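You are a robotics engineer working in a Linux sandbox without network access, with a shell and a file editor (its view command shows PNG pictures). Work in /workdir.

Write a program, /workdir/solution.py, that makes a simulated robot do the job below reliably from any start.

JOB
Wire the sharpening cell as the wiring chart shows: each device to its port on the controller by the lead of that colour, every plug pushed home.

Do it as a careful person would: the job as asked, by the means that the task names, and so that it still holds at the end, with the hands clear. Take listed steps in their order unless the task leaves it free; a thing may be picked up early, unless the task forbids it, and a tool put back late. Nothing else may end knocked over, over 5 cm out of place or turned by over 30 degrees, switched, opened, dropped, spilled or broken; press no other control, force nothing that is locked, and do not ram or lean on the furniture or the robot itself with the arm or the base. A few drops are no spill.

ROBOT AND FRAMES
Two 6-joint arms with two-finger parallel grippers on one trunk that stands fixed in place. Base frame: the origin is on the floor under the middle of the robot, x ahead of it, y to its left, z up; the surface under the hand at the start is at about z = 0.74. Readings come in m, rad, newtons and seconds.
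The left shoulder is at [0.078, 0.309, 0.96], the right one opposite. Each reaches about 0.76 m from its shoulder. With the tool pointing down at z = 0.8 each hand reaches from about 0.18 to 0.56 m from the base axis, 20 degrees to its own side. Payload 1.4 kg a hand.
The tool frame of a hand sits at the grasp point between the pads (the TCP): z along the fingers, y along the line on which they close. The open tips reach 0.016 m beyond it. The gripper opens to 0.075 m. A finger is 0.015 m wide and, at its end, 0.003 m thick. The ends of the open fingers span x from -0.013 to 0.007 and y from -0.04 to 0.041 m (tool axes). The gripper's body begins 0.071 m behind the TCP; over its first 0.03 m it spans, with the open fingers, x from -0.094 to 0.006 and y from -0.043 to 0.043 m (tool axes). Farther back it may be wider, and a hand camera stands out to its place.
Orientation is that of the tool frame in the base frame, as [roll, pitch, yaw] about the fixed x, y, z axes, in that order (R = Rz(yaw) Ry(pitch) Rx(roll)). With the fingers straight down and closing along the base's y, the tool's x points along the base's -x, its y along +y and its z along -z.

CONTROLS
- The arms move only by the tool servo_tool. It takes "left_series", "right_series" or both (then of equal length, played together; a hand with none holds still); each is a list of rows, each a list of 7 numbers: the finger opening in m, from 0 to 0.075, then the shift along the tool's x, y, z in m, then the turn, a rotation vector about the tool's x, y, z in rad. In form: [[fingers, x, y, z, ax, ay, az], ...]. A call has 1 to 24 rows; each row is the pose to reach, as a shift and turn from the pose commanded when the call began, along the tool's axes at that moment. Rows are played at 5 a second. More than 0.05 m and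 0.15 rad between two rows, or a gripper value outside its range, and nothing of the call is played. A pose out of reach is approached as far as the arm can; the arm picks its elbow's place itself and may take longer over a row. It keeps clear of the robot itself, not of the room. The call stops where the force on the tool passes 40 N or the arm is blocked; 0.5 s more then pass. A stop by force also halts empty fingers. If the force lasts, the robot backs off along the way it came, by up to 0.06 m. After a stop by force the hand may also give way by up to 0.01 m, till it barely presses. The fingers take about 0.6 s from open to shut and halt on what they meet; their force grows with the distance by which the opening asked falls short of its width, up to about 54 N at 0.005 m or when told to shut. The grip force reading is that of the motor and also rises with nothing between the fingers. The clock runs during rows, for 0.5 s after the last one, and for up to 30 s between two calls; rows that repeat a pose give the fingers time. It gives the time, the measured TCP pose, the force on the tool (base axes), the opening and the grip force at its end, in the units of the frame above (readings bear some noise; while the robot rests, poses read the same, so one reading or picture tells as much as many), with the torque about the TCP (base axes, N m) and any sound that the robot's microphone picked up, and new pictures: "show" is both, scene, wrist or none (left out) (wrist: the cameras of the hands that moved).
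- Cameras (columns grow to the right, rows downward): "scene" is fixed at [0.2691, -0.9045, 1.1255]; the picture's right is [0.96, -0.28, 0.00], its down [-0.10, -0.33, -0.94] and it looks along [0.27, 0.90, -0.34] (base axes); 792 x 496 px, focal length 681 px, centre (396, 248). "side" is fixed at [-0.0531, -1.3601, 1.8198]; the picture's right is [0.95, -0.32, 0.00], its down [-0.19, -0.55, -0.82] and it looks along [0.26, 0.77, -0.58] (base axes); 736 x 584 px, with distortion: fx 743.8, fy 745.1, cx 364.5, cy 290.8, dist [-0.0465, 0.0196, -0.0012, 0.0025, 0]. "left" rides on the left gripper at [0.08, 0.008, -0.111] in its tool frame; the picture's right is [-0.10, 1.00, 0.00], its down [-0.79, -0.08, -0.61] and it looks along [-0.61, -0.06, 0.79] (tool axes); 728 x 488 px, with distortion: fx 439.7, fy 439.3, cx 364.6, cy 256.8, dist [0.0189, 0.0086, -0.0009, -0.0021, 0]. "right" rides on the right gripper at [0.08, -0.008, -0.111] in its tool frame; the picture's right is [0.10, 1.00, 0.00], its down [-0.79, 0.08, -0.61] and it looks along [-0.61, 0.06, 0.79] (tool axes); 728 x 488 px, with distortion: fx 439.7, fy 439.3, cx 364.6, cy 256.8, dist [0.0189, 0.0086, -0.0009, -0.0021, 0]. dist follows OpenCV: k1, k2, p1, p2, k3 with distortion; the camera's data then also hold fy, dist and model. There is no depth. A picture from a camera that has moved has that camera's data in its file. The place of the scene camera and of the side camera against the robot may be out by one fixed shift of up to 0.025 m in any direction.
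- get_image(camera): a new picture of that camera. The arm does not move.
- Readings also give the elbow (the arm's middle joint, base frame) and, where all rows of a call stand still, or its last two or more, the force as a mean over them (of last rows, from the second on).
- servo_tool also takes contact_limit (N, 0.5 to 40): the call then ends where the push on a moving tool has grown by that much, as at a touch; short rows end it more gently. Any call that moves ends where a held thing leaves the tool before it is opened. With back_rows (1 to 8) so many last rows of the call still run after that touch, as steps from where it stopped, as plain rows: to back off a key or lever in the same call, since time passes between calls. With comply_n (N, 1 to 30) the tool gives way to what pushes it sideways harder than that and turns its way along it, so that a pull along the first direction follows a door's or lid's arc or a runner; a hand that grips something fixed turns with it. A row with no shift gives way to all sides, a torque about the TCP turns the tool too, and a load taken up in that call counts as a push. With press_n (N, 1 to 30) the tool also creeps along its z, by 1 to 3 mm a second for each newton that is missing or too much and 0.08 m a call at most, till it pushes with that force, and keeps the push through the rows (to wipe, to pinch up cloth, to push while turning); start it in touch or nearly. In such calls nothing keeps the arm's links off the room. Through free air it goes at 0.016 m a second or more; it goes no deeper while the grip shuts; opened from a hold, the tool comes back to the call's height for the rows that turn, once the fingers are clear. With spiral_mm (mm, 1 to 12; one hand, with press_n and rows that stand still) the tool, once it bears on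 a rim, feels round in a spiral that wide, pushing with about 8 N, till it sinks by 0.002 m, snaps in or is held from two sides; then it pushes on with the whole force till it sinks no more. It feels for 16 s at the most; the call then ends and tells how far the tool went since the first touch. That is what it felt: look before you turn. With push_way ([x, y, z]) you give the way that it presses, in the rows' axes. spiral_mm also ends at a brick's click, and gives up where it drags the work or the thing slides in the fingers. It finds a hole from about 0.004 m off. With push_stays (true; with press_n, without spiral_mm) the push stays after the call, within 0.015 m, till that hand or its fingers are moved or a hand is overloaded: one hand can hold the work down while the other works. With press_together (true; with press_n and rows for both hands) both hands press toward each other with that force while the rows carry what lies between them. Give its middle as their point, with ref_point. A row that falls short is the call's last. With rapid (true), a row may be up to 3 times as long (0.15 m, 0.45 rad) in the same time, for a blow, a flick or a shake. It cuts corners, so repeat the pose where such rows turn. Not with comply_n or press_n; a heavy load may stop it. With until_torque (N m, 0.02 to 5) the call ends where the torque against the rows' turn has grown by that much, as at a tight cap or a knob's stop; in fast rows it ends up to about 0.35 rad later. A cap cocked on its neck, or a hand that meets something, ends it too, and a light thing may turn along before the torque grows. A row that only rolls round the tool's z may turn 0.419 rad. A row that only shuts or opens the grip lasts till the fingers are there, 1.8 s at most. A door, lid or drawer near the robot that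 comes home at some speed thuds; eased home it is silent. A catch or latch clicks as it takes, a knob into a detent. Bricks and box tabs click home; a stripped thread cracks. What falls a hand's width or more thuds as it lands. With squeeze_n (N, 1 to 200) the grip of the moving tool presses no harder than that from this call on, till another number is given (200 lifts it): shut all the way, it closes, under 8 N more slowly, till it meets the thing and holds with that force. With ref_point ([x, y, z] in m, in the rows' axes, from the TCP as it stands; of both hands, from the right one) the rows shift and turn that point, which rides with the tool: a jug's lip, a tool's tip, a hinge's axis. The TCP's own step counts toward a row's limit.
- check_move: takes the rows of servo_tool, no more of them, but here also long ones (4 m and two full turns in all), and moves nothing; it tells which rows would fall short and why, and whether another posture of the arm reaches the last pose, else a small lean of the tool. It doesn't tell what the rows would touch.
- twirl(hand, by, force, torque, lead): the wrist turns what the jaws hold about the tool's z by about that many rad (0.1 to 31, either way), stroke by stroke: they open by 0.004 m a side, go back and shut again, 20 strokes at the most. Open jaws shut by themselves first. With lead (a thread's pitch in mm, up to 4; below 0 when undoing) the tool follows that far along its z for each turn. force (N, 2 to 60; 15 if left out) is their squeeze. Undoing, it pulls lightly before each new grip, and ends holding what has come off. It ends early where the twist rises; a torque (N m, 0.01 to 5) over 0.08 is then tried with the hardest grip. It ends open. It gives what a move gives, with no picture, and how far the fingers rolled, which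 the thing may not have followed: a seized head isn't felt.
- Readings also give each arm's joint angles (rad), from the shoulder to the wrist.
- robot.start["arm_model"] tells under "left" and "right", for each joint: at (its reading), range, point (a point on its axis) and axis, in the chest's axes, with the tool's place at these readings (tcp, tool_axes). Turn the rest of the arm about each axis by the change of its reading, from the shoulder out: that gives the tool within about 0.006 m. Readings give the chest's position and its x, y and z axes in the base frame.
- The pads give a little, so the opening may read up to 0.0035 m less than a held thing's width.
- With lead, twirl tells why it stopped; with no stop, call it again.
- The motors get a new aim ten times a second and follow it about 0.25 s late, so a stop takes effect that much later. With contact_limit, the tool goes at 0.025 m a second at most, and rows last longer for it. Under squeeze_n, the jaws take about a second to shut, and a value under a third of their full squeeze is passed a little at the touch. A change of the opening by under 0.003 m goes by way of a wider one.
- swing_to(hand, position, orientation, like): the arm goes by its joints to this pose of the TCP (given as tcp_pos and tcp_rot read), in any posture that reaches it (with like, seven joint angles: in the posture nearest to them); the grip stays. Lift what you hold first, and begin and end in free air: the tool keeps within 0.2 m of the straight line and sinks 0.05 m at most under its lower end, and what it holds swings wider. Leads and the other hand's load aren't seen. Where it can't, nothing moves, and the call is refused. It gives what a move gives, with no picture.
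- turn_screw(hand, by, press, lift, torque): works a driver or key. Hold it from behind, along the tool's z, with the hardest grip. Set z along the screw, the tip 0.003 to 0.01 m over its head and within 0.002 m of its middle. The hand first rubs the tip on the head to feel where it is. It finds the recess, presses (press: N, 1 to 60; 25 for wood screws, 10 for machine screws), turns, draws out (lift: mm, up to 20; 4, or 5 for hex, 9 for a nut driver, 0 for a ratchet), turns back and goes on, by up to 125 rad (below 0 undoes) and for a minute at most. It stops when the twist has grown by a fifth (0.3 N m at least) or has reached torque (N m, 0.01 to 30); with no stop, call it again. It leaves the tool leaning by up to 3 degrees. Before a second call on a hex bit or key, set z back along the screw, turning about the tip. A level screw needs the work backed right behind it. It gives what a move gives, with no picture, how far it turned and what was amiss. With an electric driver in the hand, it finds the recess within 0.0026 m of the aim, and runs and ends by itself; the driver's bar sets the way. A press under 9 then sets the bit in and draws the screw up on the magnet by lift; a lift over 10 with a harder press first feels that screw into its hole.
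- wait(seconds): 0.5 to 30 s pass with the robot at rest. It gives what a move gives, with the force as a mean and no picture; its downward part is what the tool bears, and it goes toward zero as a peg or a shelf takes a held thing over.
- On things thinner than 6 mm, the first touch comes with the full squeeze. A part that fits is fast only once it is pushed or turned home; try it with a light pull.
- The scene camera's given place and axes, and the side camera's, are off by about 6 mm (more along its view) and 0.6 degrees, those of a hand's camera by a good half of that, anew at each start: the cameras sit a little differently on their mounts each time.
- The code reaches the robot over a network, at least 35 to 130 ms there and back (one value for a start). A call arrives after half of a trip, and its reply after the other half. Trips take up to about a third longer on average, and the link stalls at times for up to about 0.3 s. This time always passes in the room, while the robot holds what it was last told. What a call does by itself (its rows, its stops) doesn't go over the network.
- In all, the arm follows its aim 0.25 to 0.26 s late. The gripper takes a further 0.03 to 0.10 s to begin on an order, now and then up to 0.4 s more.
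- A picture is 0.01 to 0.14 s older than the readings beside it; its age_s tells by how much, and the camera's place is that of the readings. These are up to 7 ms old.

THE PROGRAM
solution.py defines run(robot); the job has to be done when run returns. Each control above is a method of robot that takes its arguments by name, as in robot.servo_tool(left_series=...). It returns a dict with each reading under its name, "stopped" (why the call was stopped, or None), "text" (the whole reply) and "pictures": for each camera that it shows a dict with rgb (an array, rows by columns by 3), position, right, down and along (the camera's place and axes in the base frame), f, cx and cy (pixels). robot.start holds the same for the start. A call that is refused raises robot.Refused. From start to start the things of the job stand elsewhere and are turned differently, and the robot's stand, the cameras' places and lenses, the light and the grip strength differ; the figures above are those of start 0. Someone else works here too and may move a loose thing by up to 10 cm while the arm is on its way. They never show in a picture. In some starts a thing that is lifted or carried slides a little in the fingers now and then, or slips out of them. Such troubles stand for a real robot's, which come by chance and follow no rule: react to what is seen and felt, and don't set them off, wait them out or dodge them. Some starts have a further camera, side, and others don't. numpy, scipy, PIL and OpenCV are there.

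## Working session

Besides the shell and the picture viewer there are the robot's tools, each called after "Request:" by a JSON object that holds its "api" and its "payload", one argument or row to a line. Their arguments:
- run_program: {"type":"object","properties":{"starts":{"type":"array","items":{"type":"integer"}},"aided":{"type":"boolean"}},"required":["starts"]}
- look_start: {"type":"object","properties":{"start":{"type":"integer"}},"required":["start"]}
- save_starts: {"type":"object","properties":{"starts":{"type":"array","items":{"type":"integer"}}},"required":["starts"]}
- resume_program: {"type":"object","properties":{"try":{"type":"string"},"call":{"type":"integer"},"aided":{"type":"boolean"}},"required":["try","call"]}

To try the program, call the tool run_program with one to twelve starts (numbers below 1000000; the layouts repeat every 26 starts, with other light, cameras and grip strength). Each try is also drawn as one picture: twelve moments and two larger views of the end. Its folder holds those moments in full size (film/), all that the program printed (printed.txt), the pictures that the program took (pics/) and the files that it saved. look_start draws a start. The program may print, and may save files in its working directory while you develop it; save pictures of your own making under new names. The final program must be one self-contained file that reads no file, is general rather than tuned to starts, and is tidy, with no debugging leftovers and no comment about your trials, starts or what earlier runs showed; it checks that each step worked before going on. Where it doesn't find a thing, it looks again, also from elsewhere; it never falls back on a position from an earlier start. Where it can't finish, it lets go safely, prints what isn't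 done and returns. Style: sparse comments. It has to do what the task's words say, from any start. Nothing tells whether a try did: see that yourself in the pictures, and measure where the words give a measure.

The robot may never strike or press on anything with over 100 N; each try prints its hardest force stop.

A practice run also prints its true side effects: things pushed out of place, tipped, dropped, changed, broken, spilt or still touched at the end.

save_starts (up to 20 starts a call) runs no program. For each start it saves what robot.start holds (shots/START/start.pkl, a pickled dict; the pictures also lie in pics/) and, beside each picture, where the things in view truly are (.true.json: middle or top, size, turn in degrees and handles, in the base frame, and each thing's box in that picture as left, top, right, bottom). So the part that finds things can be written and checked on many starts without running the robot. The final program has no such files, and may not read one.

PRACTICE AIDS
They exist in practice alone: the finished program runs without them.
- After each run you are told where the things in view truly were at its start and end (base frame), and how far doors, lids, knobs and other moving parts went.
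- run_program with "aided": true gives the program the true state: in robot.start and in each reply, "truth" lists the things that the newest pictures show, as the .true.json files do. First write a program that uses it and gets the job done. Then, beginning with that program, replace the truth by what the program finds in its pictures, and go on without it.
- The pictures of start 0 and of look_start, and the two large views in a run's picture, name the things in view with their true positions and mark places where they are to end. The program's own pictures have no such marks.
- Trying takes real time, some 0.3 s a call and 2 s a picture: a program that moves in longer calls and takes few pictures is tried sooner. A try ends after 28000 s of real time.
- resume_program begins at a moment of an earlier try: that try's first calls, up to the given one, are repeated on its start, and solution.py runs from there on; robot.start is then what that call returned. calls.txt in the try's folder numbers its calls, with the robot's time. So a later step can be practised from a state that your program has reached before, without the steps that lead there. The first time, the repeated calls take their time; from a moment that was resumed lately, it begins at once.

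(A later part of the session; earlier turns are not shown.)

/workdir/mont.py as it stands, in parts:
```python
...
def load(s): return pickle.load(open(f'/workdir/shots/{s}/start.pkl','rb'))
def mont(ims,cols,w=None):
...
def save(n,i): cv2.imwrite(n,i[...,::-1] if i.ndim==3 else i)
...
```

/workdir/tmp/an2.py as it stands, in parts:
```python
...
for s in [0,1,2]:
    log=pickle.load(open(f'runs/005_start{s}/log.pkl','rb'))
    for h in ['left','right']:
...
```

View /workdir/tmp/a.png

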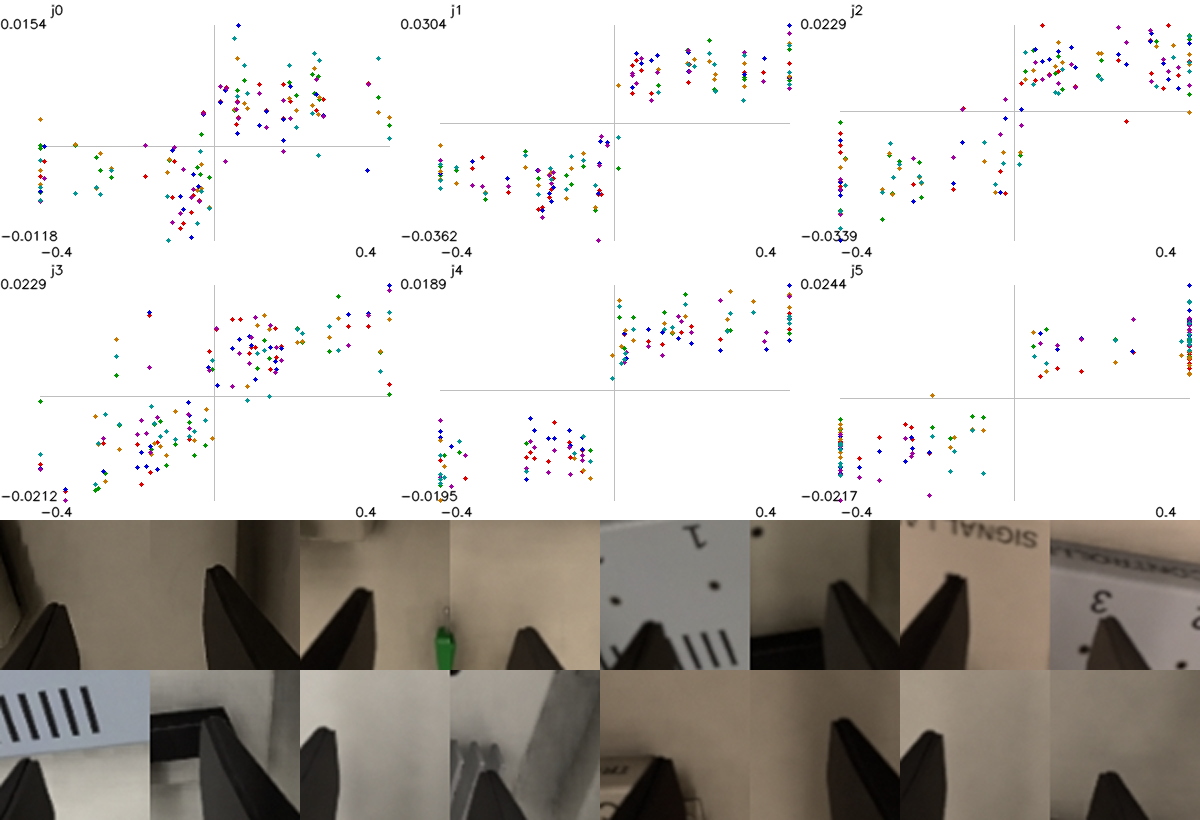

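```bash
cd /workdir; python3 - <<'E'
from mont import *
R='runs/003_start0/pics/'
def c(n,x,y,w,h,k): return cv2.resize(cv2.imread(R+n+'.png')[y:y+h,x:x+w,::-1],None,fx=k,fy=k,interpolation=cv2.INTER_CUBIC)
g=lambda i:(255*(i/255)**.6).astype(np.uint8)
save('tmp/a.png',np.vstack([np.hstack([c('004_right',340,70,180,180,3),c('014_right',305,160,108,108,5),c('018_left',300,130,108,108,5)]),mont([g(c('025_right',400,10,324,300,2.5)),g(c('025_scene',100,0,324,300,2.5))],2)]))
E
```

```text
(no output)
```

View /workdir/tmp/a.png

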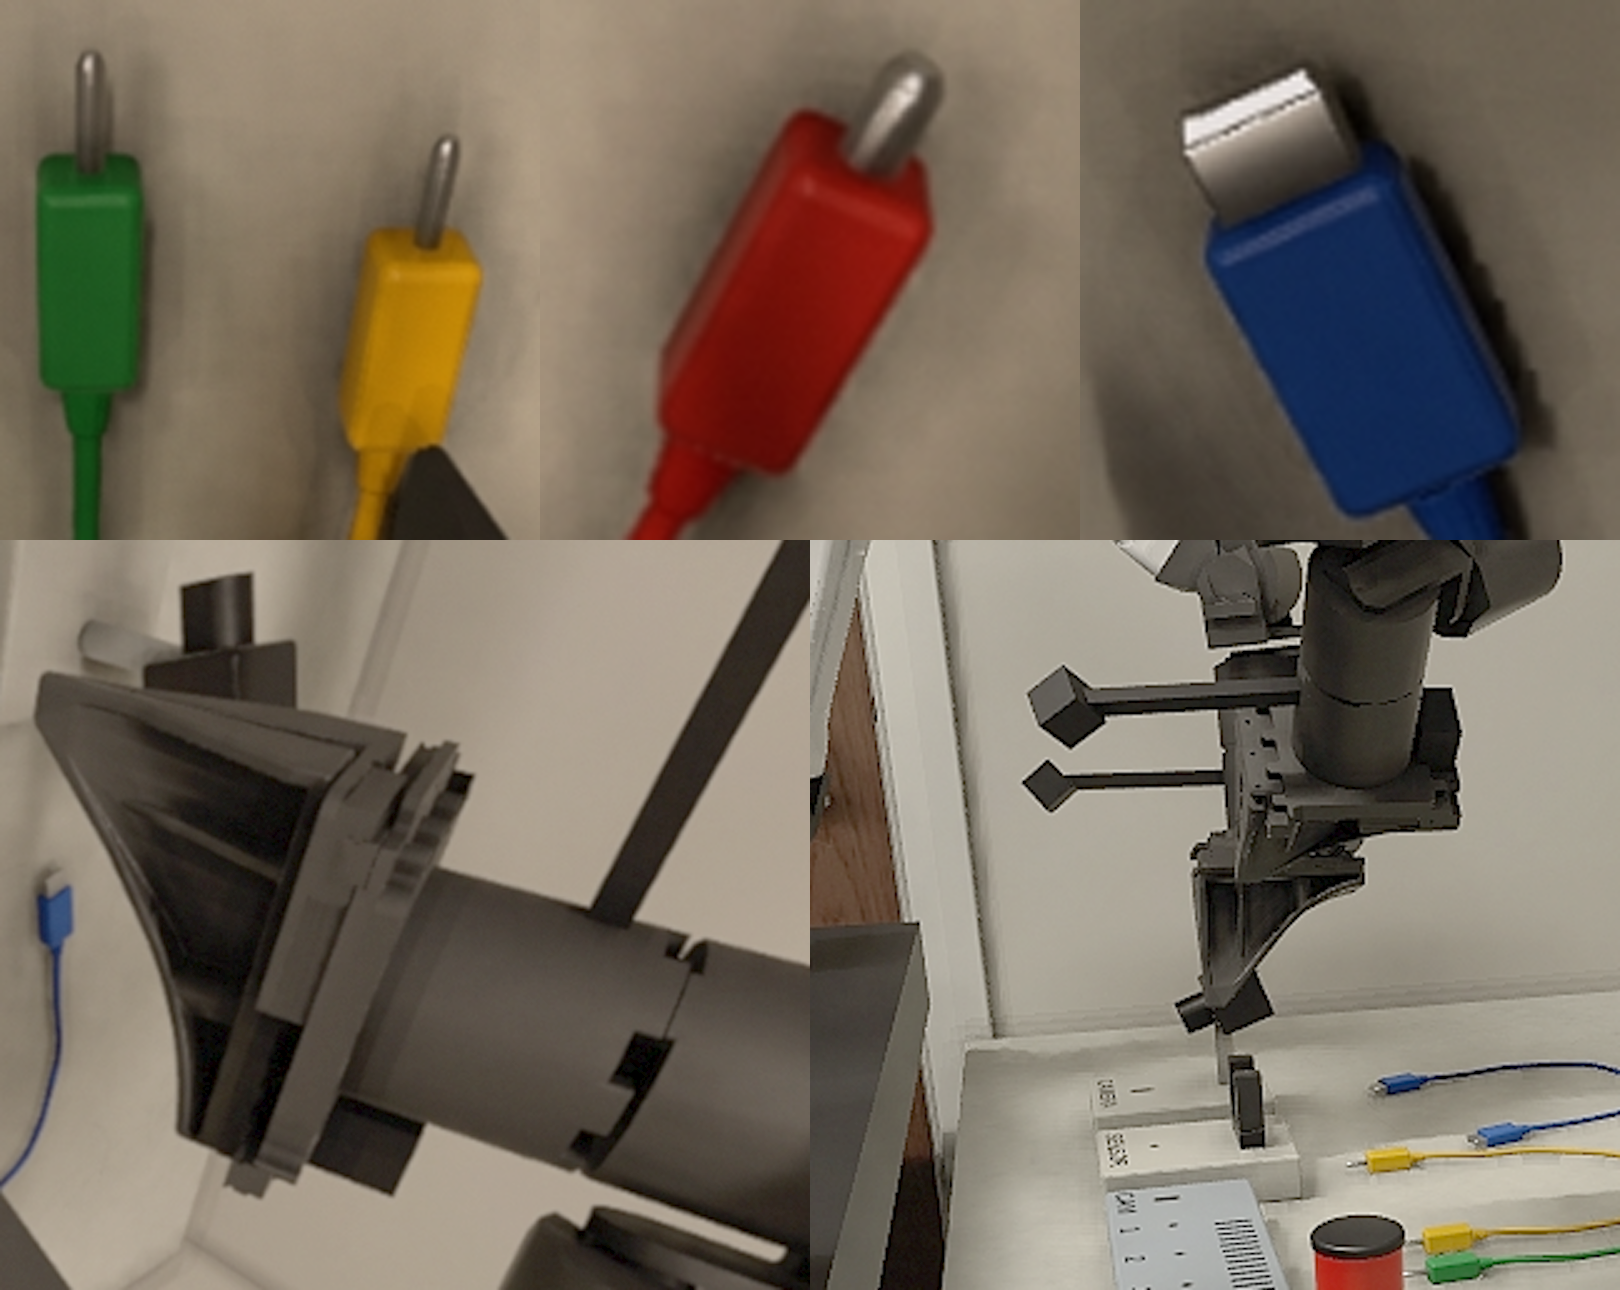

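```bash
cd /workdir; cat > src/a_kin.py <<'E'
import numpy as np
import cv2
from scipy.spatial import cKDTree
from scipy.spatial.transform import Rotation as Rot

JOINTS = [0, 1, 3, 4, 5, 6]
DOWN = np.diag([-1.0, 1.0, -1.0])
EX, EY, EZ = np.eye(3)
DEG = np.pi / 180


def norm(v):
    return float(np.linalg.norm(v))


def unit(v):
    return np.asarray(v, float) / (norm(v) + 1e-12)


def rot(w):
    return cv2.Rodrigues(np.asarray(w, float).reshape(3))[0]


def rotvec(R):
    return Rot.from_matrix(R).as_rotvec()


def frame(R, p):
    T = np.eye(4)
    T[:3, :3], T[:3, 3] = R, p
    return T


def shifted(T, d):
    return frame(T[:3, :3], T[:3, 3] + d)


def inv(T):
    return frame(T[:3, :3].T, -T[:3, :3].T @ T[:3, 3])


def apply(T, p):
    return np.asarray(p, float) @ T[:3, :3].T + T[:3, 3]


def wrap(a):
    return (a + np.pi) % (2 * np.pi) - np.pi


def squared(M):
    u, _, vt = np.linalg.svd(M)
    return u @ vt


def between(A, B, s):
    R = rot(s * rotvec(B[:3, :3] @ A[:3, :3].T)) @ A[:3, :3]
    return frame(R, A[:3, 3] + s * (B[:3, 3] - A[:3, 3]))


def apart(A, B):
    return norm(A[:3, 3] - B[:3, 3]), norm(rotvec(A[:3, :3] @ B[:3, :3].T))


def attitude(yaw=0.0, lean=0.0, side=0.0):
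    """Fingers down, leaned away from the camera's side, then sideways, then turned about the vertical."""
    return rot(EZ * yaw) @ rot(EX * side) @ rot(-EY * lean) @ DOWN


class Chain:
    """Kinematics of one arm in the base frame."""

    def __init__(self, model, chest):
        self.q0 = np.array(model['at'])[JOINTS]
        self.lo, self.hi = np.array(model['range'])[JOINTS].T
        self.point = np.array(model['point'])[JOINTS] + chest
        self.axis = np.array([unit(a) for a in np.array(model['axis'])[JOINTS]])
        self.T0 = frame(squared(np.array(model['tool_axes']).T), np.array(model['tcp']) + chest)
        self.square = np.array([0, 0, 1, 1, 1, 0]) * np.pi / 2
        T, p, a = self.links(self.square)
        self.signs = np.sign([a[0, 2], a[4, 0], a[5, 2]])
        self.foot = p[0, :2]
        wrist = np.array([p[5, 0], p[5, 1], p[4, 2]])
        self.wrist = apply(inv(T), wrist)
        self.drop = p[3, 2] - p[4, 2]
        self.shoulder = np.array([p[1, 0] - p[0, 0], p[1, 2]])
        self.upper, self.fore = norm(p[2] - p[1]), norm(p[3] - p[2])
        self.crook = np.arctan2(p[3, 0] - p[2, 0], p[3, 2] - p[2, 2])

    def links(self, q):
        R, p = np.eye(3), np.zeros(3)
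        points, axes = np.zeros((6, 3)), np.zeros((6, 3))
        for i in range(6):
            points[i], axes[i] = R @ self.point[i] + p, R @ self.axis[i]
            R = R @ rot(self.axis[i] * (q[i] - self.q0[i]))
            p = points[i] - R @ self.point[i]
        return frame(R, p) @ self.T0, points, axes

    def fk(self, q):
        return self.links(q)[0]

    def jacobian(self, q):
        T, points, axes = self.links(q)
        return T, np.vstack([np.cross(axes, T[:3, 3] - points).T, axes.T])

    def ik(self, T):
        """Elbow-up joint angles, limits unchecked; None beyond the arm's length."""
        w = apply(T, self.wrist)
        dx, dy = w[:2] - self.foot
        yaw = np.arctan2(dy, dx)
        M = rot(-EZ * yaw) @ T[:3, :3] @ DOWN
        pitch, side = np.arctan2(M[0, 2], M[2, 2]), np.arcsin(np.clip(-M[1, 2], -1, 1))
        roll = np.arctan2(M[1, 0], M[1, 1])
        r = np.hypot(dx, dy) + self.drop * np.sin(pitch) - self.shoulder[0]
        z = w[2] + self.drop * np.cos(pitch) - self.shoulder[1]
        c = (r * r + z * z - self.upper ** 2 - self.fore ** 2) / (2 * self.upper * self.fore)
        if abs(c) > 0.985:
            return None
        bend = np.arccos(c)
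        lift = np.arctan2(r, z) - np.arctan2(self.fore * np.sin(bend), self.upper + self.fore * c)
        elbow = bend - self.crook
        s = self.signs
        return self.square + [s[0] * yaw, lift, elbow, pitch - lift - elbow, s[1] * side, s[2] * roll]

    def margin(self, q):
        return -1.0 if q is None else float(min((q - self.lo).min(), (self.hi - q).min()))

    def weight_torque(self, q):
        T, p, a = self.links(q)
        parts = [(1.3, (p[1] + p[2]) / 2, 1), (1.0, (p[2] + p[3]) / 2, 2), (1.2, apply(T, [-0.044, 0, -0.15]), 5)]
        tau = np.zeros(6)
        for mass, centre, last in parts:
            d = centre - p[:last + 1]
            tau[:last + 1] += 9.8 * mass * (d[:, 0] * a[:last + 1, 1] - d[:, 1] * a[:last + 1, 0])
        return tau
E
cat > src/b_vision.py <<'E'
TABLE, TOP = 0.74, 0.77
HUES = {'red': (0, 20), 'yellow': (46, 20), 'green': (132, 38), 'blue': (220, 28)}
# Half sizes of the body (thickness, width, length), and the pin's length and half width.
PLUGS = {'red': ((0.0065, 0.0065, 0.015), 0.009, 0.00275), 'yellow': ((0.0065, 0.0065, 0.015), 0.014, 0.00175),
         'green': ((0.0065, 0.0065, 0.015), 0.014, 0.00175), 'blue': ((0.005, 0.0085, 0.014), 0.012, 0.006)}
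BEVEL = 0.0015
CORNERS = np.array([[i, j, k] for i in (-1, 1) for j in (-1, 1) for k in (-1, 1)], float)


def disc(size):
    size = int(size) | 1
    return cv2.getStructuringElement(cv2.MORPH_ELLIPSE, (size, size))


def sample(image, uv):
    uv = np.asarray(uv, np.float32).reshape(1, -1, 2)
    return cv2.remap(image, uv[..., 0], uv[..., 1], cv2.INTER_LINEAR, borderMode=cv2.BORDER_REPLICATE)[0]


def segment_distance(p, a, b):
    s = np.clip((p - a) @ (b - a) / ((b - a) @ (b - a) + 1e-12), 0, 1)
    return np.linalg.norm(p - a - s[:, None] * (b - a), axis=1)


class View:
    """An undistorted, white-balanced picture; T is the camera's pose."""

    def __init__(self, picture):
        self.f = np.array([picture['f'], picture.get('fy', picture['f'])], float)
        self.c = np.array([picture['cx'], picture['cy']], float)
        self.T = frame(squared(np.c_[picture['right'], picture['down'], picture['along']]), picture['position'])
        rgb = np.ascontiguousarray(picture['rgb'])
        self.size = np.array(rgb.shape[1::-1])
        if picture.get('dist') is not None:
            K = np.array([[self.f[0], 0, self.c[0]], [0, self.f[1], self.c[1]], [0, 0, 1]])
            maps = cv2.initUndistortRectifyMap(K, np.array(picture['dist'], float), None, K,
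                                               rgb.shape[1::-1], cv2.CV_32FC1)
            rgb = cv2.remap(rgb, *maps, cv2.INTER_CUBIC, borderMode=cv2.BORDER_REPLICATE)
        rgb = cv2.GaussianBlur(rgb.astype(np.float32), (0, 0), 0.6) + 2
        few = rgb[::4, ::4].reshape(-1, 3)
        light = few[few.sum(1) >= np.percentile(few.sum(1), 60)]
        warm = light[:, 0] / light[:, 2]
        self.rgb = rgb / np.median(light[warm >= np.percentile(warm, 40)], axis=0).astype(np.float32)
        self.grey = self.rgb.mean(2)
        self.hue, self.sat, self.val = cv2.split(cv2.cvtColor(self.rgb, cv2.COLOR_RGB2HSV))
        self.masks = {}

    def pixels(self, points):
        return points[..., :2] / np.maximum(points[..., 2:], 1e-3) * self.f + self.c

    def project(self, points):
        return self.pixels(apply(inv(self.T), points))

    def inside(self, uv, border=0):
        return np.all((uv >= border) & (uv <= self.size - 1 - border), axis=-1)

    def rays(self, uv):
        uv = np.asarray(uv, float)
        return np.concatenate([(uv - self.c) / self.f, np.ones(uv.shape[:-1] + (1,))], -1) @ self.T[:3, :3].T

    def on_level(self, uv, z):
        rays = self.rays(uv)
        return self.T[:3, 3] + rays * (z - self.T[2, 3]) / np.minimum(rays[..., 2:], -1e-3)

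    def scale(self, point):
        return self.f[0] / max(apply(inv(self.T), point)[2], 0.02)

    def tint(self, colour):
        """How much of each pixel has that colour, from 0 to 1."""
        if colour not in self.masks:
            hue, span = HUES[colour]
            chroma = self.sat * self.val * (np.abs((self.hue - hue + 180) % 360 - 180) < span)
            strong = chroma * ((self.sat > 0.48) & (chroma > 0.09))
            near = cv2.dilate(strong, disc(5))
            self.masks[colour] = np.where(near > 0, np.minimum(chroma / (near + 1e-6), 1), 0).astype(np.float32)
        return self.masks[colour]

    def marks(self):
        """Dark marks on the level of the box tops: pixel, place, length, width, fullness and direction."""
        ground = cv2.morphologyEx(self.grey, cv2.MORPH_CLOSE, np.ones((29, 29), np.uint8))
        dark = 1 - self.grey / ground
        mask = (dark > 0.33) & (dark > 0.55 * cv2.dilate(dark, disc(7))) & (ground > 0.25)
        count, labels, stats, _ = cv2.connectedComponentsWithStats(mask.astype(np.uint8))
        found = []
        for i in range(1, count):
            x, y, w, h, area = stats[i]
            if not 5 <= area <= 1500 or not self.inside(np.array([[x, y], [x + w, y + h]]), 2).all():
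                continue
            v, u = np.nonzero(labels[y:y + h, x:x + w] == i)
            u, v = u + x, v + y
            if self.sat[v, u].mean() > 0.55 and self.val[v, u].mean() > 0.2:
                continue
            places = self.on_level(np.c_[u, v], TOP)[:, :2]
            weight = np.abs(self.rays(np.c_[u, v])[:, 2]) ** -3
            middle = np.average(places, axis=0, weights=weight * dark[v, u])
            spread, axes = np.linalg.eigh(np.cov(places.T))
            width, length = np.sqrt(12 * np.maximum(spread, 1e-9))
            patch = weight.sum() * (self.T[2, 3] - TOP) ** 2 / self.f.prod()
            found.append([*self.project([*middle, TOP]), *middle, length, width, patch / (length * width),
                          abs(axes[0, 1])])
        return np.array(found).reshape(-1, 8)


def outline_field(view, colour, centre, reach):
    """Signed distance (px, positive outside) to the colour's outline around a pixel."""
    lo = np.clip(np.floor(centre - reach), 0, view.size - 8).astype(int)
    hi = np.clip(np.ceil(centre + reach), lo + 8, view.size).astype(int)
    zoom = 3
    tint = cv2.resize(view.tint(colour)[lo[1]:hi[1], lo[0]:hi[0]], None, fx=zoom, fy=zoom,
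                      interpolation=cv2.INTER_LINEAR)
    mask = (tint > 0.5).astype(np.uint8)
    outside = np.minimum(cv2.distanceTransform(1 - mask, cv2.DIST_L2, 5), 500)
    within = np.minimum(cv2.distanceTransform(mask, cv2.DIST_L2, 5), 500)
    field = cv2.GaussianBlur(np.where(mask, 0.5 - within, outside - 0.5).astype(np.float32) / zoom, (0, 0), 1.5)
    return lambda uv: sample(field, (uv - lo + 0.5) * zoom - 0.5)


def plug_outline(view, colour, C):
    """Points of the body's silhouette edges (plug frame) and their outward normals, for the plug at C in the camera."""
    half, pin, pin_half = PLUGS[colour]
    corners = CORNERS * (np.array(half) - BEVEL)
    uv = view.pixels(apply(C, corners))
    hull = cv2.convexHull(uv.astype(np.float32), returnPoints=False).ravel()
    scale = view.f[0] / max(C[2, 3], 0.02)
    points, normals = [], []
    for a, b in zip(hull, np.roll(hull, -1)):
        count = int(np.ceil(norm(uv[b] - uv[a]) / scale / 0.0013))
        n = unit([uv[b, 1] - uv[a, 1], uv[a, 0] - uv[b, 0]])
        n *= np.sign(n @ (uv[a] - uv.mean(0)))
        points += [corners[a] + (corners[b] - corners[a]) * (k + 0.5) / count for k in range(count)]
        normals += [n] * count
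    points, normals = np.array(points), np.array(normals)
    at = view.pixels(apply(C, points)) + normals * BEVEL * scale
    ends = view.pixels(apply(C, np.outer([-half[2] - 0.012, -half[2], half[2], half[2] + pin], EZ)))
    keep = segment_distance(at, ends[0], ends[1]) > 0.0042 * scale
    if C[:3, 2] @ (C[:3, 3] + C[:3, 2] * half[2]) < 0:
        keep &= segment_distance(at, ends[2], ends[3]) > (pin_half + 0.0006) * scale
    return points[keep], normals[keep]


def fit_plug(views, colour, T0, sigma, cameras=None):
    """Fits the plug's pose (z toward the pin, y across its width) to its outlines.

    sigma is the allowed spread of shift and turn along the axes of the frame that T0 is given in.
    Returns the pose, the share of the outline that agrees, and the share that is seen to disagree.
    """
    cameras = [inv(c) for c in (cameras or [v.T for v in views])]
    fields = []
    for view, cam in zip(views, cameras):
        p = apply(cam, T0[:3, 3])
        fields.append(outline_field(view, colour, view.pixels(p), 0.045 * view.f[0] / max(p[2], 0.05)))
    x, sigma = np.zeros(6), np.array(sigma, float)
    agree = disagree = 0.0
    for slack in (0.004, 0.004, 0.003, 0.003, 0.002, 0.002, 0.001, 0.001, 0.0006, 0.0006, 0.0005, 0.0005):
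        T = frame(rot(x[3:]) @ T0[:3, :3], T0[:3, 3] + x[:3])
        H, g, good, bad = np.diag(sigma ** -2.0), x / sigma ** 2, [], []
        for view, cam, field in zip(views, cameras, fields):
            points, normals = plug_outline(view, colour, cam @ T)
            if len(points) < 4:
                return T, 0.0, 1.0
            P = apply(cam @ T, points)
            scale = view.f[0] / np.maximum(P[:, 2], 0.02)
            uv = view.pixels(P) + normals * (BEVEL * scale)[:, None]
            r = field(uv)
            slope = np.c_[field(uv + [1, 0]) - field(uv - [1, 0]), field(uv + [0, 1]) - field(uv - [0, 1])] / 2
            facing = (slope * normals).sum(1)
            hidden = ~view.inside(uv, 1) | ((r > 1.5) & (sample(view.val, uv - normals) < 0.3))
            weight = ~hidden * (facing > 0.3) / (1 + (r / np.maximum(slack * scale, 0.8)) ** 2) / 1.0
            dP = np.c_[normals, -(normals * P[:, :2]).sum(1) / P[:, 2]] * scale[:, None] @ cam[:3, :3]
            J = np.c_[dP, np.cross(points @ T[:3, :3].T, dP)]
            H, g = H + J.T @ (J * weight[:, None]), g + J.T @ (weight * r)
            close = np.abs(r) < np.maximum(0.0007 * scale, 1.1)
            good.append(close & ~hidden)
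            bad.append(~close & ~hidden)
        step = np.linalg.solve(H, -g)
        x += step / max(1.0, norm(step[:3]) / 0.008, norm(step[3:]) / 0.3)
        agree, disagree = np.concatenate(good).mean(), np.concatenate(bad).mean()
    return frame(rot(x[3:]) @ T0[:3, :3], T0[:3, 3] + x[:3]), float(agree), float(disagree)


def lying(colour, place, yaw, level=TABLE):
    along = np.array([np.cos(yaw), np.sin(yaw), 0])
    return frame(np.c_[EZ, np.cross(along, EZ), along], [place[0], place[1], level + PLUGS[colour][0][0]])


def fingertips(view, mount):
    """Pixels of the two open fingers' tips, or None where they do not stand out."""
    found = []
    for uv in view.pixels(apply(inv(mount), FINGERTIPS)):
        x, y = np.round(uv).astype(int) - 40
        patch = cv2.resize(view.grey[y:y + 90, x:x + 80], None, fx=4, fy=4, interpolation=cv2.INTER_LINEAR)
        ground, finger = np.median(patch[:60]), np.percentile(patch[-60:], 8)
        if ground < 1.8 * finger:
            return None
        _, labels = cv2.connectedComponents((patch < (ground + finger) / 2).astype(np.uint8))
        v, u = np.nonzero(labels == labels[-20, np.argmin(patch[-20])])
        end = v < v.min() + 12
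        if v.min() < 8 or np.ptp(u[end]) > 64:
            return None
        found.append([x + (u[end].mean() + 0.5) / 4 - 0.5, y + v.min() / 4 - 0.5])
    return np.array(found)


FINGERTIPS = np.array([[0.003, -0.0385, 0.016], [0.003, 0.0385, 0.016]])
E
cat > src/c_calib.py <<'E'
# The row of boxes, in its own frame: the origin lies amid the controller's ports, y runs along the sockets.
SOCKETS = {'camera': 0.32, 'sensor': 0.2, 'CAM': 0.105, '1': 0.063, '2': 0.021, '3': -0.021, '4': -0.063,
           'MOTOR': -0.105, 'lamp': -0.2, 'relay': -0.32}
SOCKET_SIZE = {name: (0.0125, 0.005) if name in ('camera', 'CAM') else (0.0052, 0.0052) if name in ('MOTOR', 'relay')
               else (0.0035, 0.0035) for name in SOCKETS}
MARKS = np.array([[0, y, TOP] for y in SOCKETS.values()] + [[0.031, 0.008 * k - 0.06, TOP] for k in range(16)])
MARK_SIZE = np.array(list(SOCKET_SIZE.values()) + [(0.02, 0.0025)] * 16)


def mark_kinds(marks):
    """For each mark of the model, which of the seen marks have its shape."""
    length, width, full = marks[:, 4], marks[:, 5], marks[:, 6]
    L, W = MARK_SIZE[:, :1], MARK_SIZE[:, 1:]
    return ((length > 0.75 * L) & (length < 1.15 * L + 0.0022) & (width > 0.55 * W) & (width < 1.15 * W + 0.0016)
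            & (full > 0.8))


def match_marks(marks, places, gate):
    if not len(marks):
        return np.zeros((0, 2), int)
    d = np.linalg.norm(places[:, None, :2] - marks[None, :, 2:4], axis=2) + ~mark_kinds(marks)
    nearest = d.argmin(1)
    pairs = [(i, j) for i, j in enumerate(nearest) if d[i, j] < gate and d[:, j].argmin() == i]
    return np.array(pairs, int).reshape(-1, 2)


def search_marks(marks, places=None, spread=None):
    """Matches the seen marks to the model by trying pairs of sockets, near the expected places if there are any."""
    best, best_score = np.zeros((0, 2), int), 0.0
    if len(marks) < 2:
        return best
    model, seen = MARKS[:, 0] + 1j * MARKS[:, 1], marks[:, 2] + 1j * marks[:, 3]
    fits = mark_kinds(marks)
    options = np.argwhere(fits[:len(SOCKETS)])
    if places is not None:
        options = [(i, j) for i, j in options if norm(places[i, :2] - marks[j, 2:4]) < spread]
    for i, j in options:
        for k, m in options:
            if not i < k <= i + 4 or j == m:
                continue
            factor = (seen[m] - seen[j]) / (model[k] - model[i])
            if abs(abs(factor) - 1) > 0.12 or abs(np.angle(factor)) > 0.7:
                continue
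            guess = seen[j] + factor * (model - model[i])
            pairs = match_marks(marks, np.c_[guess.real, guess.imag], 0.003)
            score = np.sum(np.where(pairs[:, 0] < len(SOCKETS), 1.0, 0.3)
                           * (1 - np.abs(guess[pairs[:, 0]] - seen[pairs[:, 1]]) / 0.006))
            if score > best_score:
                best, best_score = pairs, score
    return best


class Calibration:
    """Finds the row's place and each arm's errors from the sockets and vents that the hand cameras see.

    Per arm: joint offsets, joint give under weight, joint play, camera mount (turn, shift) and foot shift.
    """
    MEAN = np.r_[np.zeros(6), 0, 0.001, 0.006, 0.003, 0.01, 0, -0.003, -0.0013, -0.0007, -0.001, -0.001, -0.002,
                 np.zeros(9)]
    SPREAD = np.r_[0.015, 0.02, 0.025, 0.035, 0.03, 0.035, 1e-5, 0.0015, 0.003, 0.005, 0.012, 1e-5,
                   [0.0008] * 6, [0.006] * 3, [0.003] * 3, [0.0015] * 3]

    def __init__(self, chains, mounts):
        self.chains, self.mounts = chains, mounts
        self.x = {hand: self.MEAN.copy() for hand in chains}
        self.place = None
        self.sights, self.tips = [], {hand: [] for hand in chains}

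    @property
    def row(self):
        return frame(rot(EZ * self.place[2]), [self.place[0], self.place[1], 0])

    def socket(self, name):
        return apply(self.row, [0, SOCKETS[name], TOP])

    def error(self, hand, q, way=0.0, tau=None):
        x = self.x[hand]
        return x[:6] + x[6:12] * (self.chains[hand].weight_torque(q) if tau is None else tau) + x[12:18] * way

    def tool(self, hand, q, way=0.0):
        return shifted(self.chains[hand].fk(q + self.error(hand, q, way)), self.x[hand][24:])

    def mount(self, hand):
        return self.mounts[hand] @ frame(rot(self.x[hand][18:21]), self.x[hand][21:24])

    def joints(self, hand, T):
        """Motor angles that truly put the tool at T."""
        q = self.chains[hand].ik(shifted(T, -self.x[hand][24:]))
        return None if q is None else q - self.error(hand, q)

    def locate(self, view):
        view.mount = self.mount(view.hand)
        view.tool = self.tool(view.hand, view.q, view.way)
        view.T = view.tool @ view.mount

    def learn(self, view):
        """Uses the marks in a picture; returns how many were recognised."""
        marks = view.marks()
        known = sum(s[0] == view.hand for s in self.sights)
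        if self.place is None:
            pairs = search_marks(marks)
            if np.sum(pairs[:, 0] < len(SOCKETS)) < 4 or len(pairs) < 9:
                return 0
            self.place = np.r_[np.mean(marks[pairs[:, 1], 2:4] - MARKS[pairs[:, 0], :2], axis=0), 0.0]
        else:
            places = apply(self.row, MARKS)
            pairs = search_marks(marks, places, 0.06 if known < 1 else 0.018 if known < 3 else 0.01)
            if len(pairs) < (7 if known < 1 else 2):
                pairs = match_marks(marks, places[:len(SOCKETS)].tolist() + [[9, 9, 9]] * 16 * np.ones((1, 3))
                                    if False else np.where(np.arange(len(MARKS))[:, None] < len(SOCKETS), places, 9),
                                    0.005 if known >= 3 else 0.0)
        if not len(pairs):
            return 0
        tau = self.chains[view.hand].weight_torque(view.q)
        self.sights.append((view.hand, view.q, view.way, tau, MARKS[pairs[:, 0]],
                            (marks[pairs[:, 1], :2] - view.c) / view.f))
        self.solve(6 if known < 3 else 2)
        self.locate(view)
        return len(pairs)

    def learn_tips(self, view):
        tips = fingertips(view, self.mounts[view.hand])
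        if tips is not None:
            self.tips[view.hand].append((tips - view.c) / view.f)
        return tips is not None

    @staticmethod
    def residual(P, seen):
        """Image residual of points in the camera frame, with its slopes by the points and by the mount."""
        slope = np.zeros((len(P), 2, 3))
        slope[:, 0, 0] = slope[:, 1, 1] = 1 / P[:, 2]
        slope[:, :, 2] = -P[:, :2] / P[:, 2:] ** 2
        by_mount = np.concatenate([np.cross(slope, P[:, None]), -slope], 2)
        return (P[:, :2] / P[:, 2:] - seen).ravel(), slope, by_mount.reshape(-1, 6)

    def solve(self, rounds):
        hands, n = list(self.chains), len(self.MEAN)
        spread = np.r_[self.SPREAD, self.SPREAD, 1.0, 1.0, 0.05]
        for _ in range(rounds):
            H = np.diag(spread ** -2.0)
            g = np.r_[self.x[hands[0]] - self.MEAN, self.x[hands[1]] - self.MEAN, 0, 0, self.place[2]] / spread ** 2
            self.misfit = []
            for hand, q, way, tau, model, seen in self.sights:
                T, points, axes = self.chains[hand].links(q + self.error(hand, q, way, tau))
                foot = self.x[hand][24:]
                cam, P = shifted(T, foot) @ self.mount(hand), apply(self.row, model)
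                r, slope, by_mount = self.residual(apply(inv(cam), P), seen)
                slope = slope @ cam[:3, :3].T
                by_joint = -np.einsum('nak,njk->naj', slope, np.cross(axes, (P - foot)[:, None] - points)).reshape(-1, 6)
                by_turn = np.einsum('nak,nk->na', slope, np.cross(EZ, P - self.row[:3, 3])).reshape(-1, 1)
                slope = slope.reshape(-1, 3)
                J = np.c_[by_joint, by_joint * tau, by_joint * way, by_mount, -slope, slope[:, :2], by_turn]
                # The marks of one picture share that posture's own small joint errors.
                shared = by_joint * 0.0012
                noise = np.full(len(r), 0.001 ** 2)
                for _ in range(2):
                    W = np.linalg.inv(np.diag(noise) + shared @ shared.T)
                    own = noise * (W @ r)
                    noise = 0.001 ** 2 * (1 + np.abs(own) / 0.002)
                W /= 1 + np.sqrt(r @ W @ r / len(r)) / 4
                at = np.r_[np.arange(n) + n * hands.index(hand), 2 * n + np.arange(3)]
                H[np.ix_(at, at)] += J.T @ W @ J
                g[at] += J.T @ W @ r
                self.misfit.append(r)
            for k, hand in enumerate(hands):
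                if self.tips[hand]:
                    r, _, J = self.residual(apply(inv(self.mount(hand)), FINGERTIPS), np.median(self.tips[hand], axis=0))
                    at = n * k + np.arange(18, 24)
                    H[np.ix_(at, at)] += J.T @ J / 0.0012 ** 2
                    g[at] += J.T @ r / 0.0012 ** 2
            step = np.linalg.solve(H, -g)
            for k, hand in enumerate(hands):
                self.x[hand] = self.x[hand] + step[n * k:n * k + n]
            self.place = self.place + step[-3:]
E
python3 - <<'E'
import re
s=open('/workdir/src/c_calib.py').read()
a=s.index("                pairs = match_marks(marks, places[:len(SOCKETS)].tolist()"); b=s.index("        if not len(pairs):\n            return 0\n        tau")
s=s[:a]+"                pairs = match_marks(marks, places, 0.005 if known >= 3 else 0.0)\n                pairs = pairs[pairs[:, 0] < len(SOCKETS)]\n"+s[b:]
open('/workdir/src/c_calib.py','w').write(s)
E
cat > dev.py <<'E'
import glob,json,time
from mont import *
for f in sorted(glob.glob('/workdir/src/[a-w]_*.py')): exec(compile(open(f).read(),f,'exec'))
np.set_printoptions(precision=4,suppress=True,linewidth=170)
def truth(s):
    T={}
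    for c in ['scene','right','left','side']:
        for t in json.load(open(f'/workdir/shots/{s}/pics/000_{c}.true.json'))['things']:
            if 'plug' in t['name']: T[(t['name'].split()[0],tuple(t['centre']))]=t
    return T
def show(v): return (255*np.clip(v.rgb*.75,0,1)**.8).astype(np.uint8)
def meas(r,h): return frame(Rot.from_euler('xyz',r[h+'_tcp_rot']).as_matrix(),r[h+'_tcp_pos'])
E
cat > tmp/t1.py <<'E'
from dev import *
out=[];MM={'left':[],'right':[]}
for s in range(32):
    d=load(s)
    for h in ['left','right']:
        v=View(d['pictures'][h]); ch=Chain(d['arm_model'][h],np.array([0,0,.96])); M=inv(ch.fk(ch.q0))@v.T; MM[h].append(np.r_[M[:3,3],rotvec(M[:3,:3]),v.f,v.c])
        assert np.abs(ch.ik(ch.fk(ch.q0))-ch.q0).max()<.003,(ch.ik(ch.fk(ch.q0))-ch.q0)
        t=fingertips(v,M)
        if t is not None:
            v.T=M; r=v.rays(t); k=.077/(r[1,1]-r[0,1]); P=M[:3,3]+r*k; out.append([h=='left',*P.mean(0),*(P[1]-P[0])])
out=np.array(out)
for l in (0,1): o=out[out[:,0]==l]; print(len(o),np.median(o,0)*1e3,o.std(0)*1e3)
for h in MM: print(np.mean(MM[h],0),np.std(MM[h],0))
E
python3 tmp/t1.py
```

```text
17 [ 0.      6.8852 -0.1191 14.1108  2.4483 77.     -3.9013] [0.     6.2728 2.519  5.676  3.7361 0.     2.8784]
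16 [1000.        8.1713    1.1707   11.5734   -2.2209   77.        4.0589] [0.     6.4038 3.7001 8.8102 0.5868 0.     0.4393]
[  0.0803   0.0078  -0.1112  -0.4962  -0.5476   1.602  439.7    439.3    364.6    256.8   ] [0.0003 0.0003 0.0001 0.0008 0.0011 0.001  0.     0.     0.     0.    ]
[  0.0805  -0.008   -0.1106  -0.5333  -0.484    1.4158 439.7    439.3    364.6    256.8   ] [0.0007 0.0006 0.0001 0.0008 0.0011 0.001  0.     0.     0.     0.    ]
```

```bash
cd /workdir; cat > tmp/t1.py <<'E'
from dev import *
out=[];ims=[]
for s in range(32):
    d=load(s)
    for h in ['left','right']:
        v=View(d['pictures'][h]); ch=Chain(d['arm_model'][h],np.array([0,0,.96])); M=inv(ch.fk(ch.q0))@v.T
        t=fingertips(v,M)
        if t is not None:
            v.T=M; r=v.rays(t); k,*_=np.linalg.lstsq(np.c_[-r[0],r[1]],[0,.078,0],rcond=None); P=M[:3,3]+r*k[:,None]; e=np.linalg.norm(P[1]-P[0]-[0,.078,0])
            if e<.0015: out.append([h=='left',*P.mean(0),e])
            else: print('bad',s,h,t.ravel(),e)
out=np.array(out)
for l in (0,1): o=out[out[:,0]==l]; print(len(o),np.median(o,0)*1e3,o.mean(0)*1e3,o.std(0)*1e3)
E
python3 tmp/t1.py
cat > tmp/t2.py <<'E'
from dev import *
for s in [0,1,2]:
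    log=pickle.load(open(f'runs/005_start{s}/log.pkl','rb')); d=log[0]
    ch={h:Chain(d['arm_model'][h],np.array([0,0,.96])) for h in ('left','right')}
    cal=Calibration(ch,{h:inv(ch[h].fk(ch[h].q0))@View(d['pictures'][h]).T for h in ch})
    def mk(r,h):
        v=View(r['pictures'][h]); v.hand=h; v.q=ch[h].ik(meas(r,h)); v.way=np.tanh((r['qc']-v.q)/.005) if 'qc' in r else np.zeros(6); cal.locate(v); return v
    t=time.time(); N=[]; V=[]
    for h in ('right','left'):
        v=mk(d,h); N.append((cal.learn_tips(v),cal.learn(v)))
    for r in log[1:]:
        if r.get('pictures'): v=mk(r,r['hand']); N.append(cal.learn(v)); V.append(v)
    print(s,N,time.time()-t,cal.place)
    print(' rms px',np.array([np.std(r)*440 for r in cal.misfit]).round(1))
    for h in ch: x=cal.x[h]; print(' ',h,np.degrees(x[:6]).round(1),(x[6:12]*1e3).round(1),(x[12:18]*1e3).round(1),np.degrees(x[18:21]).round(2),(x[21:]*1e3).round(1))
    E=[]
    for v in V:
        cal.locate(v)
        for (c,ce),t in truth(s).items():
            a=np.radians(t['yaw']-90); T0=lying(c,ce,a)
            if v.inside(v.project(T0[:3,3]),30) and apply(inv(v.T),ce)[2]>.1 and v.scale(ce)>1150:
                T,g,b=fit_plug([v],c,T0,[.01,.01,1e-4,1e-3,1e-3,.3])
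                if g>.5: E.append([list(PLUGS).index(c),v.hand=='left',*(apply(inv(T0),T[:3,3])*1e3),np.degrees(rotvec(T[:3,:3]@T0[:3,:3].T)[2]),g,b])
    E=np.array(E)
    for k in range(4):
        for l in (0,1):
            e=E[(E[:,0]==k)&(E[:,1]==l)]
            if len(e): print('   ',list(PLUGS)[k],l,len(e),e[:,3:].mean(0).round(2),e[:,3:].std(0).round(2))
E
python3 tmp/t2.py
```

```text
bad 1 right [247.1204 191.75   443.539  249.25  ] 0.015747245093913436
bad 7 left [249.4949 207.5    517.9688 176.5   ] 0.0023974297140576402
bad 17 right [248.5743 184.25   490.1429 194.5   ] 0.003267947150586546
bad 19 right [247.5826 194.     456.0951 245.75  ] 0.01247876687666671
14 [ 0.      6.2057  0.8717 15.2683  0.2378] [ 0.      6.3055 -0.1674 14.1526  0.2482] [0.     2.4171 2.3629 2.8907 0.1206]
15 [1000.        6.9711    0.212    12.9415    0.2223] [1000.        6.6531    0.1439   13.648     0.3237] [0.     6.0954 3.4503 8.4735 0.2972]
0 [(True, 23), (False, 0), 0, 0, 0, 0, 7, 12, 23, 25, 20, 0, 23, 23, 24, 7, 22, 22, 21, 16, 14, 24, 2, 1, 1, 0, 8, 2, 1, 19, 0, 23, 0, 22, 19, 2, 4, 21, 0, 14, 1, 9, 24, 22, 21, 2, 24, 0, 25, 0] 12.019841194152832 [ 0.3004 -0.0737  0.0303]
 rms px [1.1 1.  0.6 1.1 0.4 0.3 1.  1.4 2.8 0.7 0.7 1.  0.8 0.7 0.7 1.4 0.2 0.4 0.7 2.  1.  0.5 1.  1.  0.9 0.8 1.1 1.  0.8 1.5 0.3 0.9 1.  0.8 1.2 0.7 0.9 1. ]
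  left [-1.4  0.5 -0.6  2.4  0.5 -1.3] [ 0.   0.6  4.4  7.  20.6 -0. ] [-3.2 -2.  -1.5 -1.3 -1.6 -1.9] [0.2  0.02 0.02] [ 1.1  4.6 -2.9  0.9 -0.7 -1.2]
  right [ 1.6 -0.7 -2.1 -0.3  0.   0.4] [ 0.   2.7  8.1  5.7 29.8  0. ] [-3.  -1.5 -0.2 -0.8 -1.  -2.1] [ 0.4  -0.07  0.1 ] [-1.5  0.7  0.4 -0.9  0.7  0.7]
    red 0 2 [15.32  4.9   1.17  0.83  0.17] [0.17 2.42 0.26 0.04 0.04]
    yellow 0 9 [11.02  6.34  2.61  0.83  0.15] [1.35 1.6  1.21 0.06 0.07]
    yellow 1 18 [12.56  8.15  1.39  0.83  0.17] [1.19 2.26 1.89 0.08 0.08]
    green 0 21 [12.86  1.06  2.04  0.79  0.2 ] [1.38 2.21 2.72 0.08 0.09]
    green 1 5 [14.46  3.39  3.03  0.83  0.09] [0.74 0.55 0.41 0.02 0.01]
    blue 1 7 [16.31 15.35 -0.17  0.65  0.26] [1.92 2.13 2.58 0.11 0.14]
1 [(True, 14), (False, 18), 11, 0, 2, 0, 0, 13, 0, 18, 0, 14, 0, 0, 0, 3, 18, 23, 24, 19, 24, 0, 22, 2, 23, 2, 0, 0, 0, 24, 24, 25, 25, 20, 24, 23, 24, 0, 13, 23, 15, 21, 22, 23, 24, 17, 13, 22, 14, 19] 9.136152267456055 [ 0.3997 -0.0297 -0.0137]
 rms px [ 1.7  0.5  7.3 22.1  0.9  1.1  1.2  1.6  3.   2.7  0.6  0.9  0.8  3.8  0.9  2.9  2.4  0.9  0.9  1.4  1.8  1.   1.9  2.5  2.7  3.7  1.   2.7  4.1  1.2  0.8  4.1  2.4
  1.4  1.9  1.2  2.9]
  left [ 1.  -0.9 -1.2 -1.7  0.1 -3.8] [ 0.   2.6  3.8 -5.5  8.1 -0. ] [-2.2 -0.6  0.3 -2.3 -1.3 -1.6] [-0.55 -0.25 -0.12] [ 1.8  0.4  3.7 -0.6 -3.4  2.2]
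  right [-1.   0.5 -2.   1.4  1.2  4.4] [  0.    1.2   9.4 -10.5 -14.2  -0. ] [-3.2 -2.9 -0.1 -1.8 -0.9 -1.4] [-0.37  3.55 -7.07] [ -3.1  -4.3 -13.3   0.6   3.4   2.5]
    red 0 1 [-5.07  5.01 -1.33  0.9   0.1 ] [0. 0. 0. 0. 0.]
    red 1 1 [ 9.01 14.88 -3.21  0.54  0.46] [0. 0. 0. 0. 0.]
    yellow 0 3 [-0.77  2.21 -2.89  0.89  0.11] [0.65 4.14 0.5  0.05 0.05]
    yellow 1 3 [ 8.79  5.36 -2.24  0.7   0.29] [5.91 1.1  2.72 0.11 0.1 ]
    green 0 2 [-4.68 -4.32  2.05  0.85  0.15] [3.68 5.32 0.3  0.04 0.04]
    green 1 1 [-10.37  13.73   2.58   0.64   0.36] [0. 0. 0. 0. 0.]
    blue 1 3 [-10.71  11.24   2.91   0.58   0.41] [1.35 0.99 0.82 0.03 0.03]
2 [(True, 18), (True, 19), 23, 0, 16, 11, 23, 24, 24, 21, 22, 21, 23, 24, 23, 2, 15, 21, 21, 22, 23, 24, 23, 2, 24, 2, 15, 0, 2, 23, 23, 25, 25, 21, 24, 23, 23, 25, 20, 24, 21, 21, 21, 22, 24, 4, 10, 8, 24, 10] 9.911856889724731 [0.4    0.0189 0.0016]
 rms px [0.9 1.  1.8 1.  1.1 0.5 0.8 1.7 0.7 1.4 1.  1.5 1.6 1.6 0.3 1.4 3.1 0.6 1.1 0.7 1.5 0.7 2.3 0.7 1.1 2.9 1.3 0.8 1.2 0.9 0.8 0.8 0.9 0.8 0.9 1.9 0.9 1.2 1.  1.1 1.  0.8
 1.2 2.5 1.2 1.2 1.  1.1]
  left [-0.3  0.  -1.1  0.7 -1.3 -0.8] [ 0.   1.   3.   6.4 42.5 -0. ] [-2.9 -1.1 -1.1 -1.9 -2.1 -2.4] [ 0.52 -0.01 -0.19] [ 0.7  3.7  7.8 -0.   1.6  1.8]
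  right [-0.3 -1.4 -1.7  1.6 -1.1  1.5] [ 0.   3.1  8.4  6.8 31.1  0. ] [-2.9 -2.4 -0.3 -0.8 -0.6 -1.7] [-0.42 -0.17  0.09] [-1.9  4.4  4.3  0.  -1.6  0.9]
    red 0 1 [ 3.98  3.75 -0.37  0.81  0.15] [0. 0. 0. 0. 0.]
    yellow 0 1 [ 1.77  5.86 -1.8   0.88  0.12] [0. 0. 0. 0. 0.]
    yellow 1 2 [ 4.1   7.88 -0.12  0.83  0.14] [1.18 0.06 0.87 0.   0.04]
    green 0 2 [ 1.05  3.52 -1.14  0.83  0.17] [0.13 0.84 1.29 0.05 0.05]
    green 1 1 [6.26 5.62 3.23 0.79 0.11] [0. 0. 0. 0. 0.]
    blue 1 5 [-5.2   9.61  2.49  0.82  0.16] [1.08 1.9  0.48 0.04 0.05]
```

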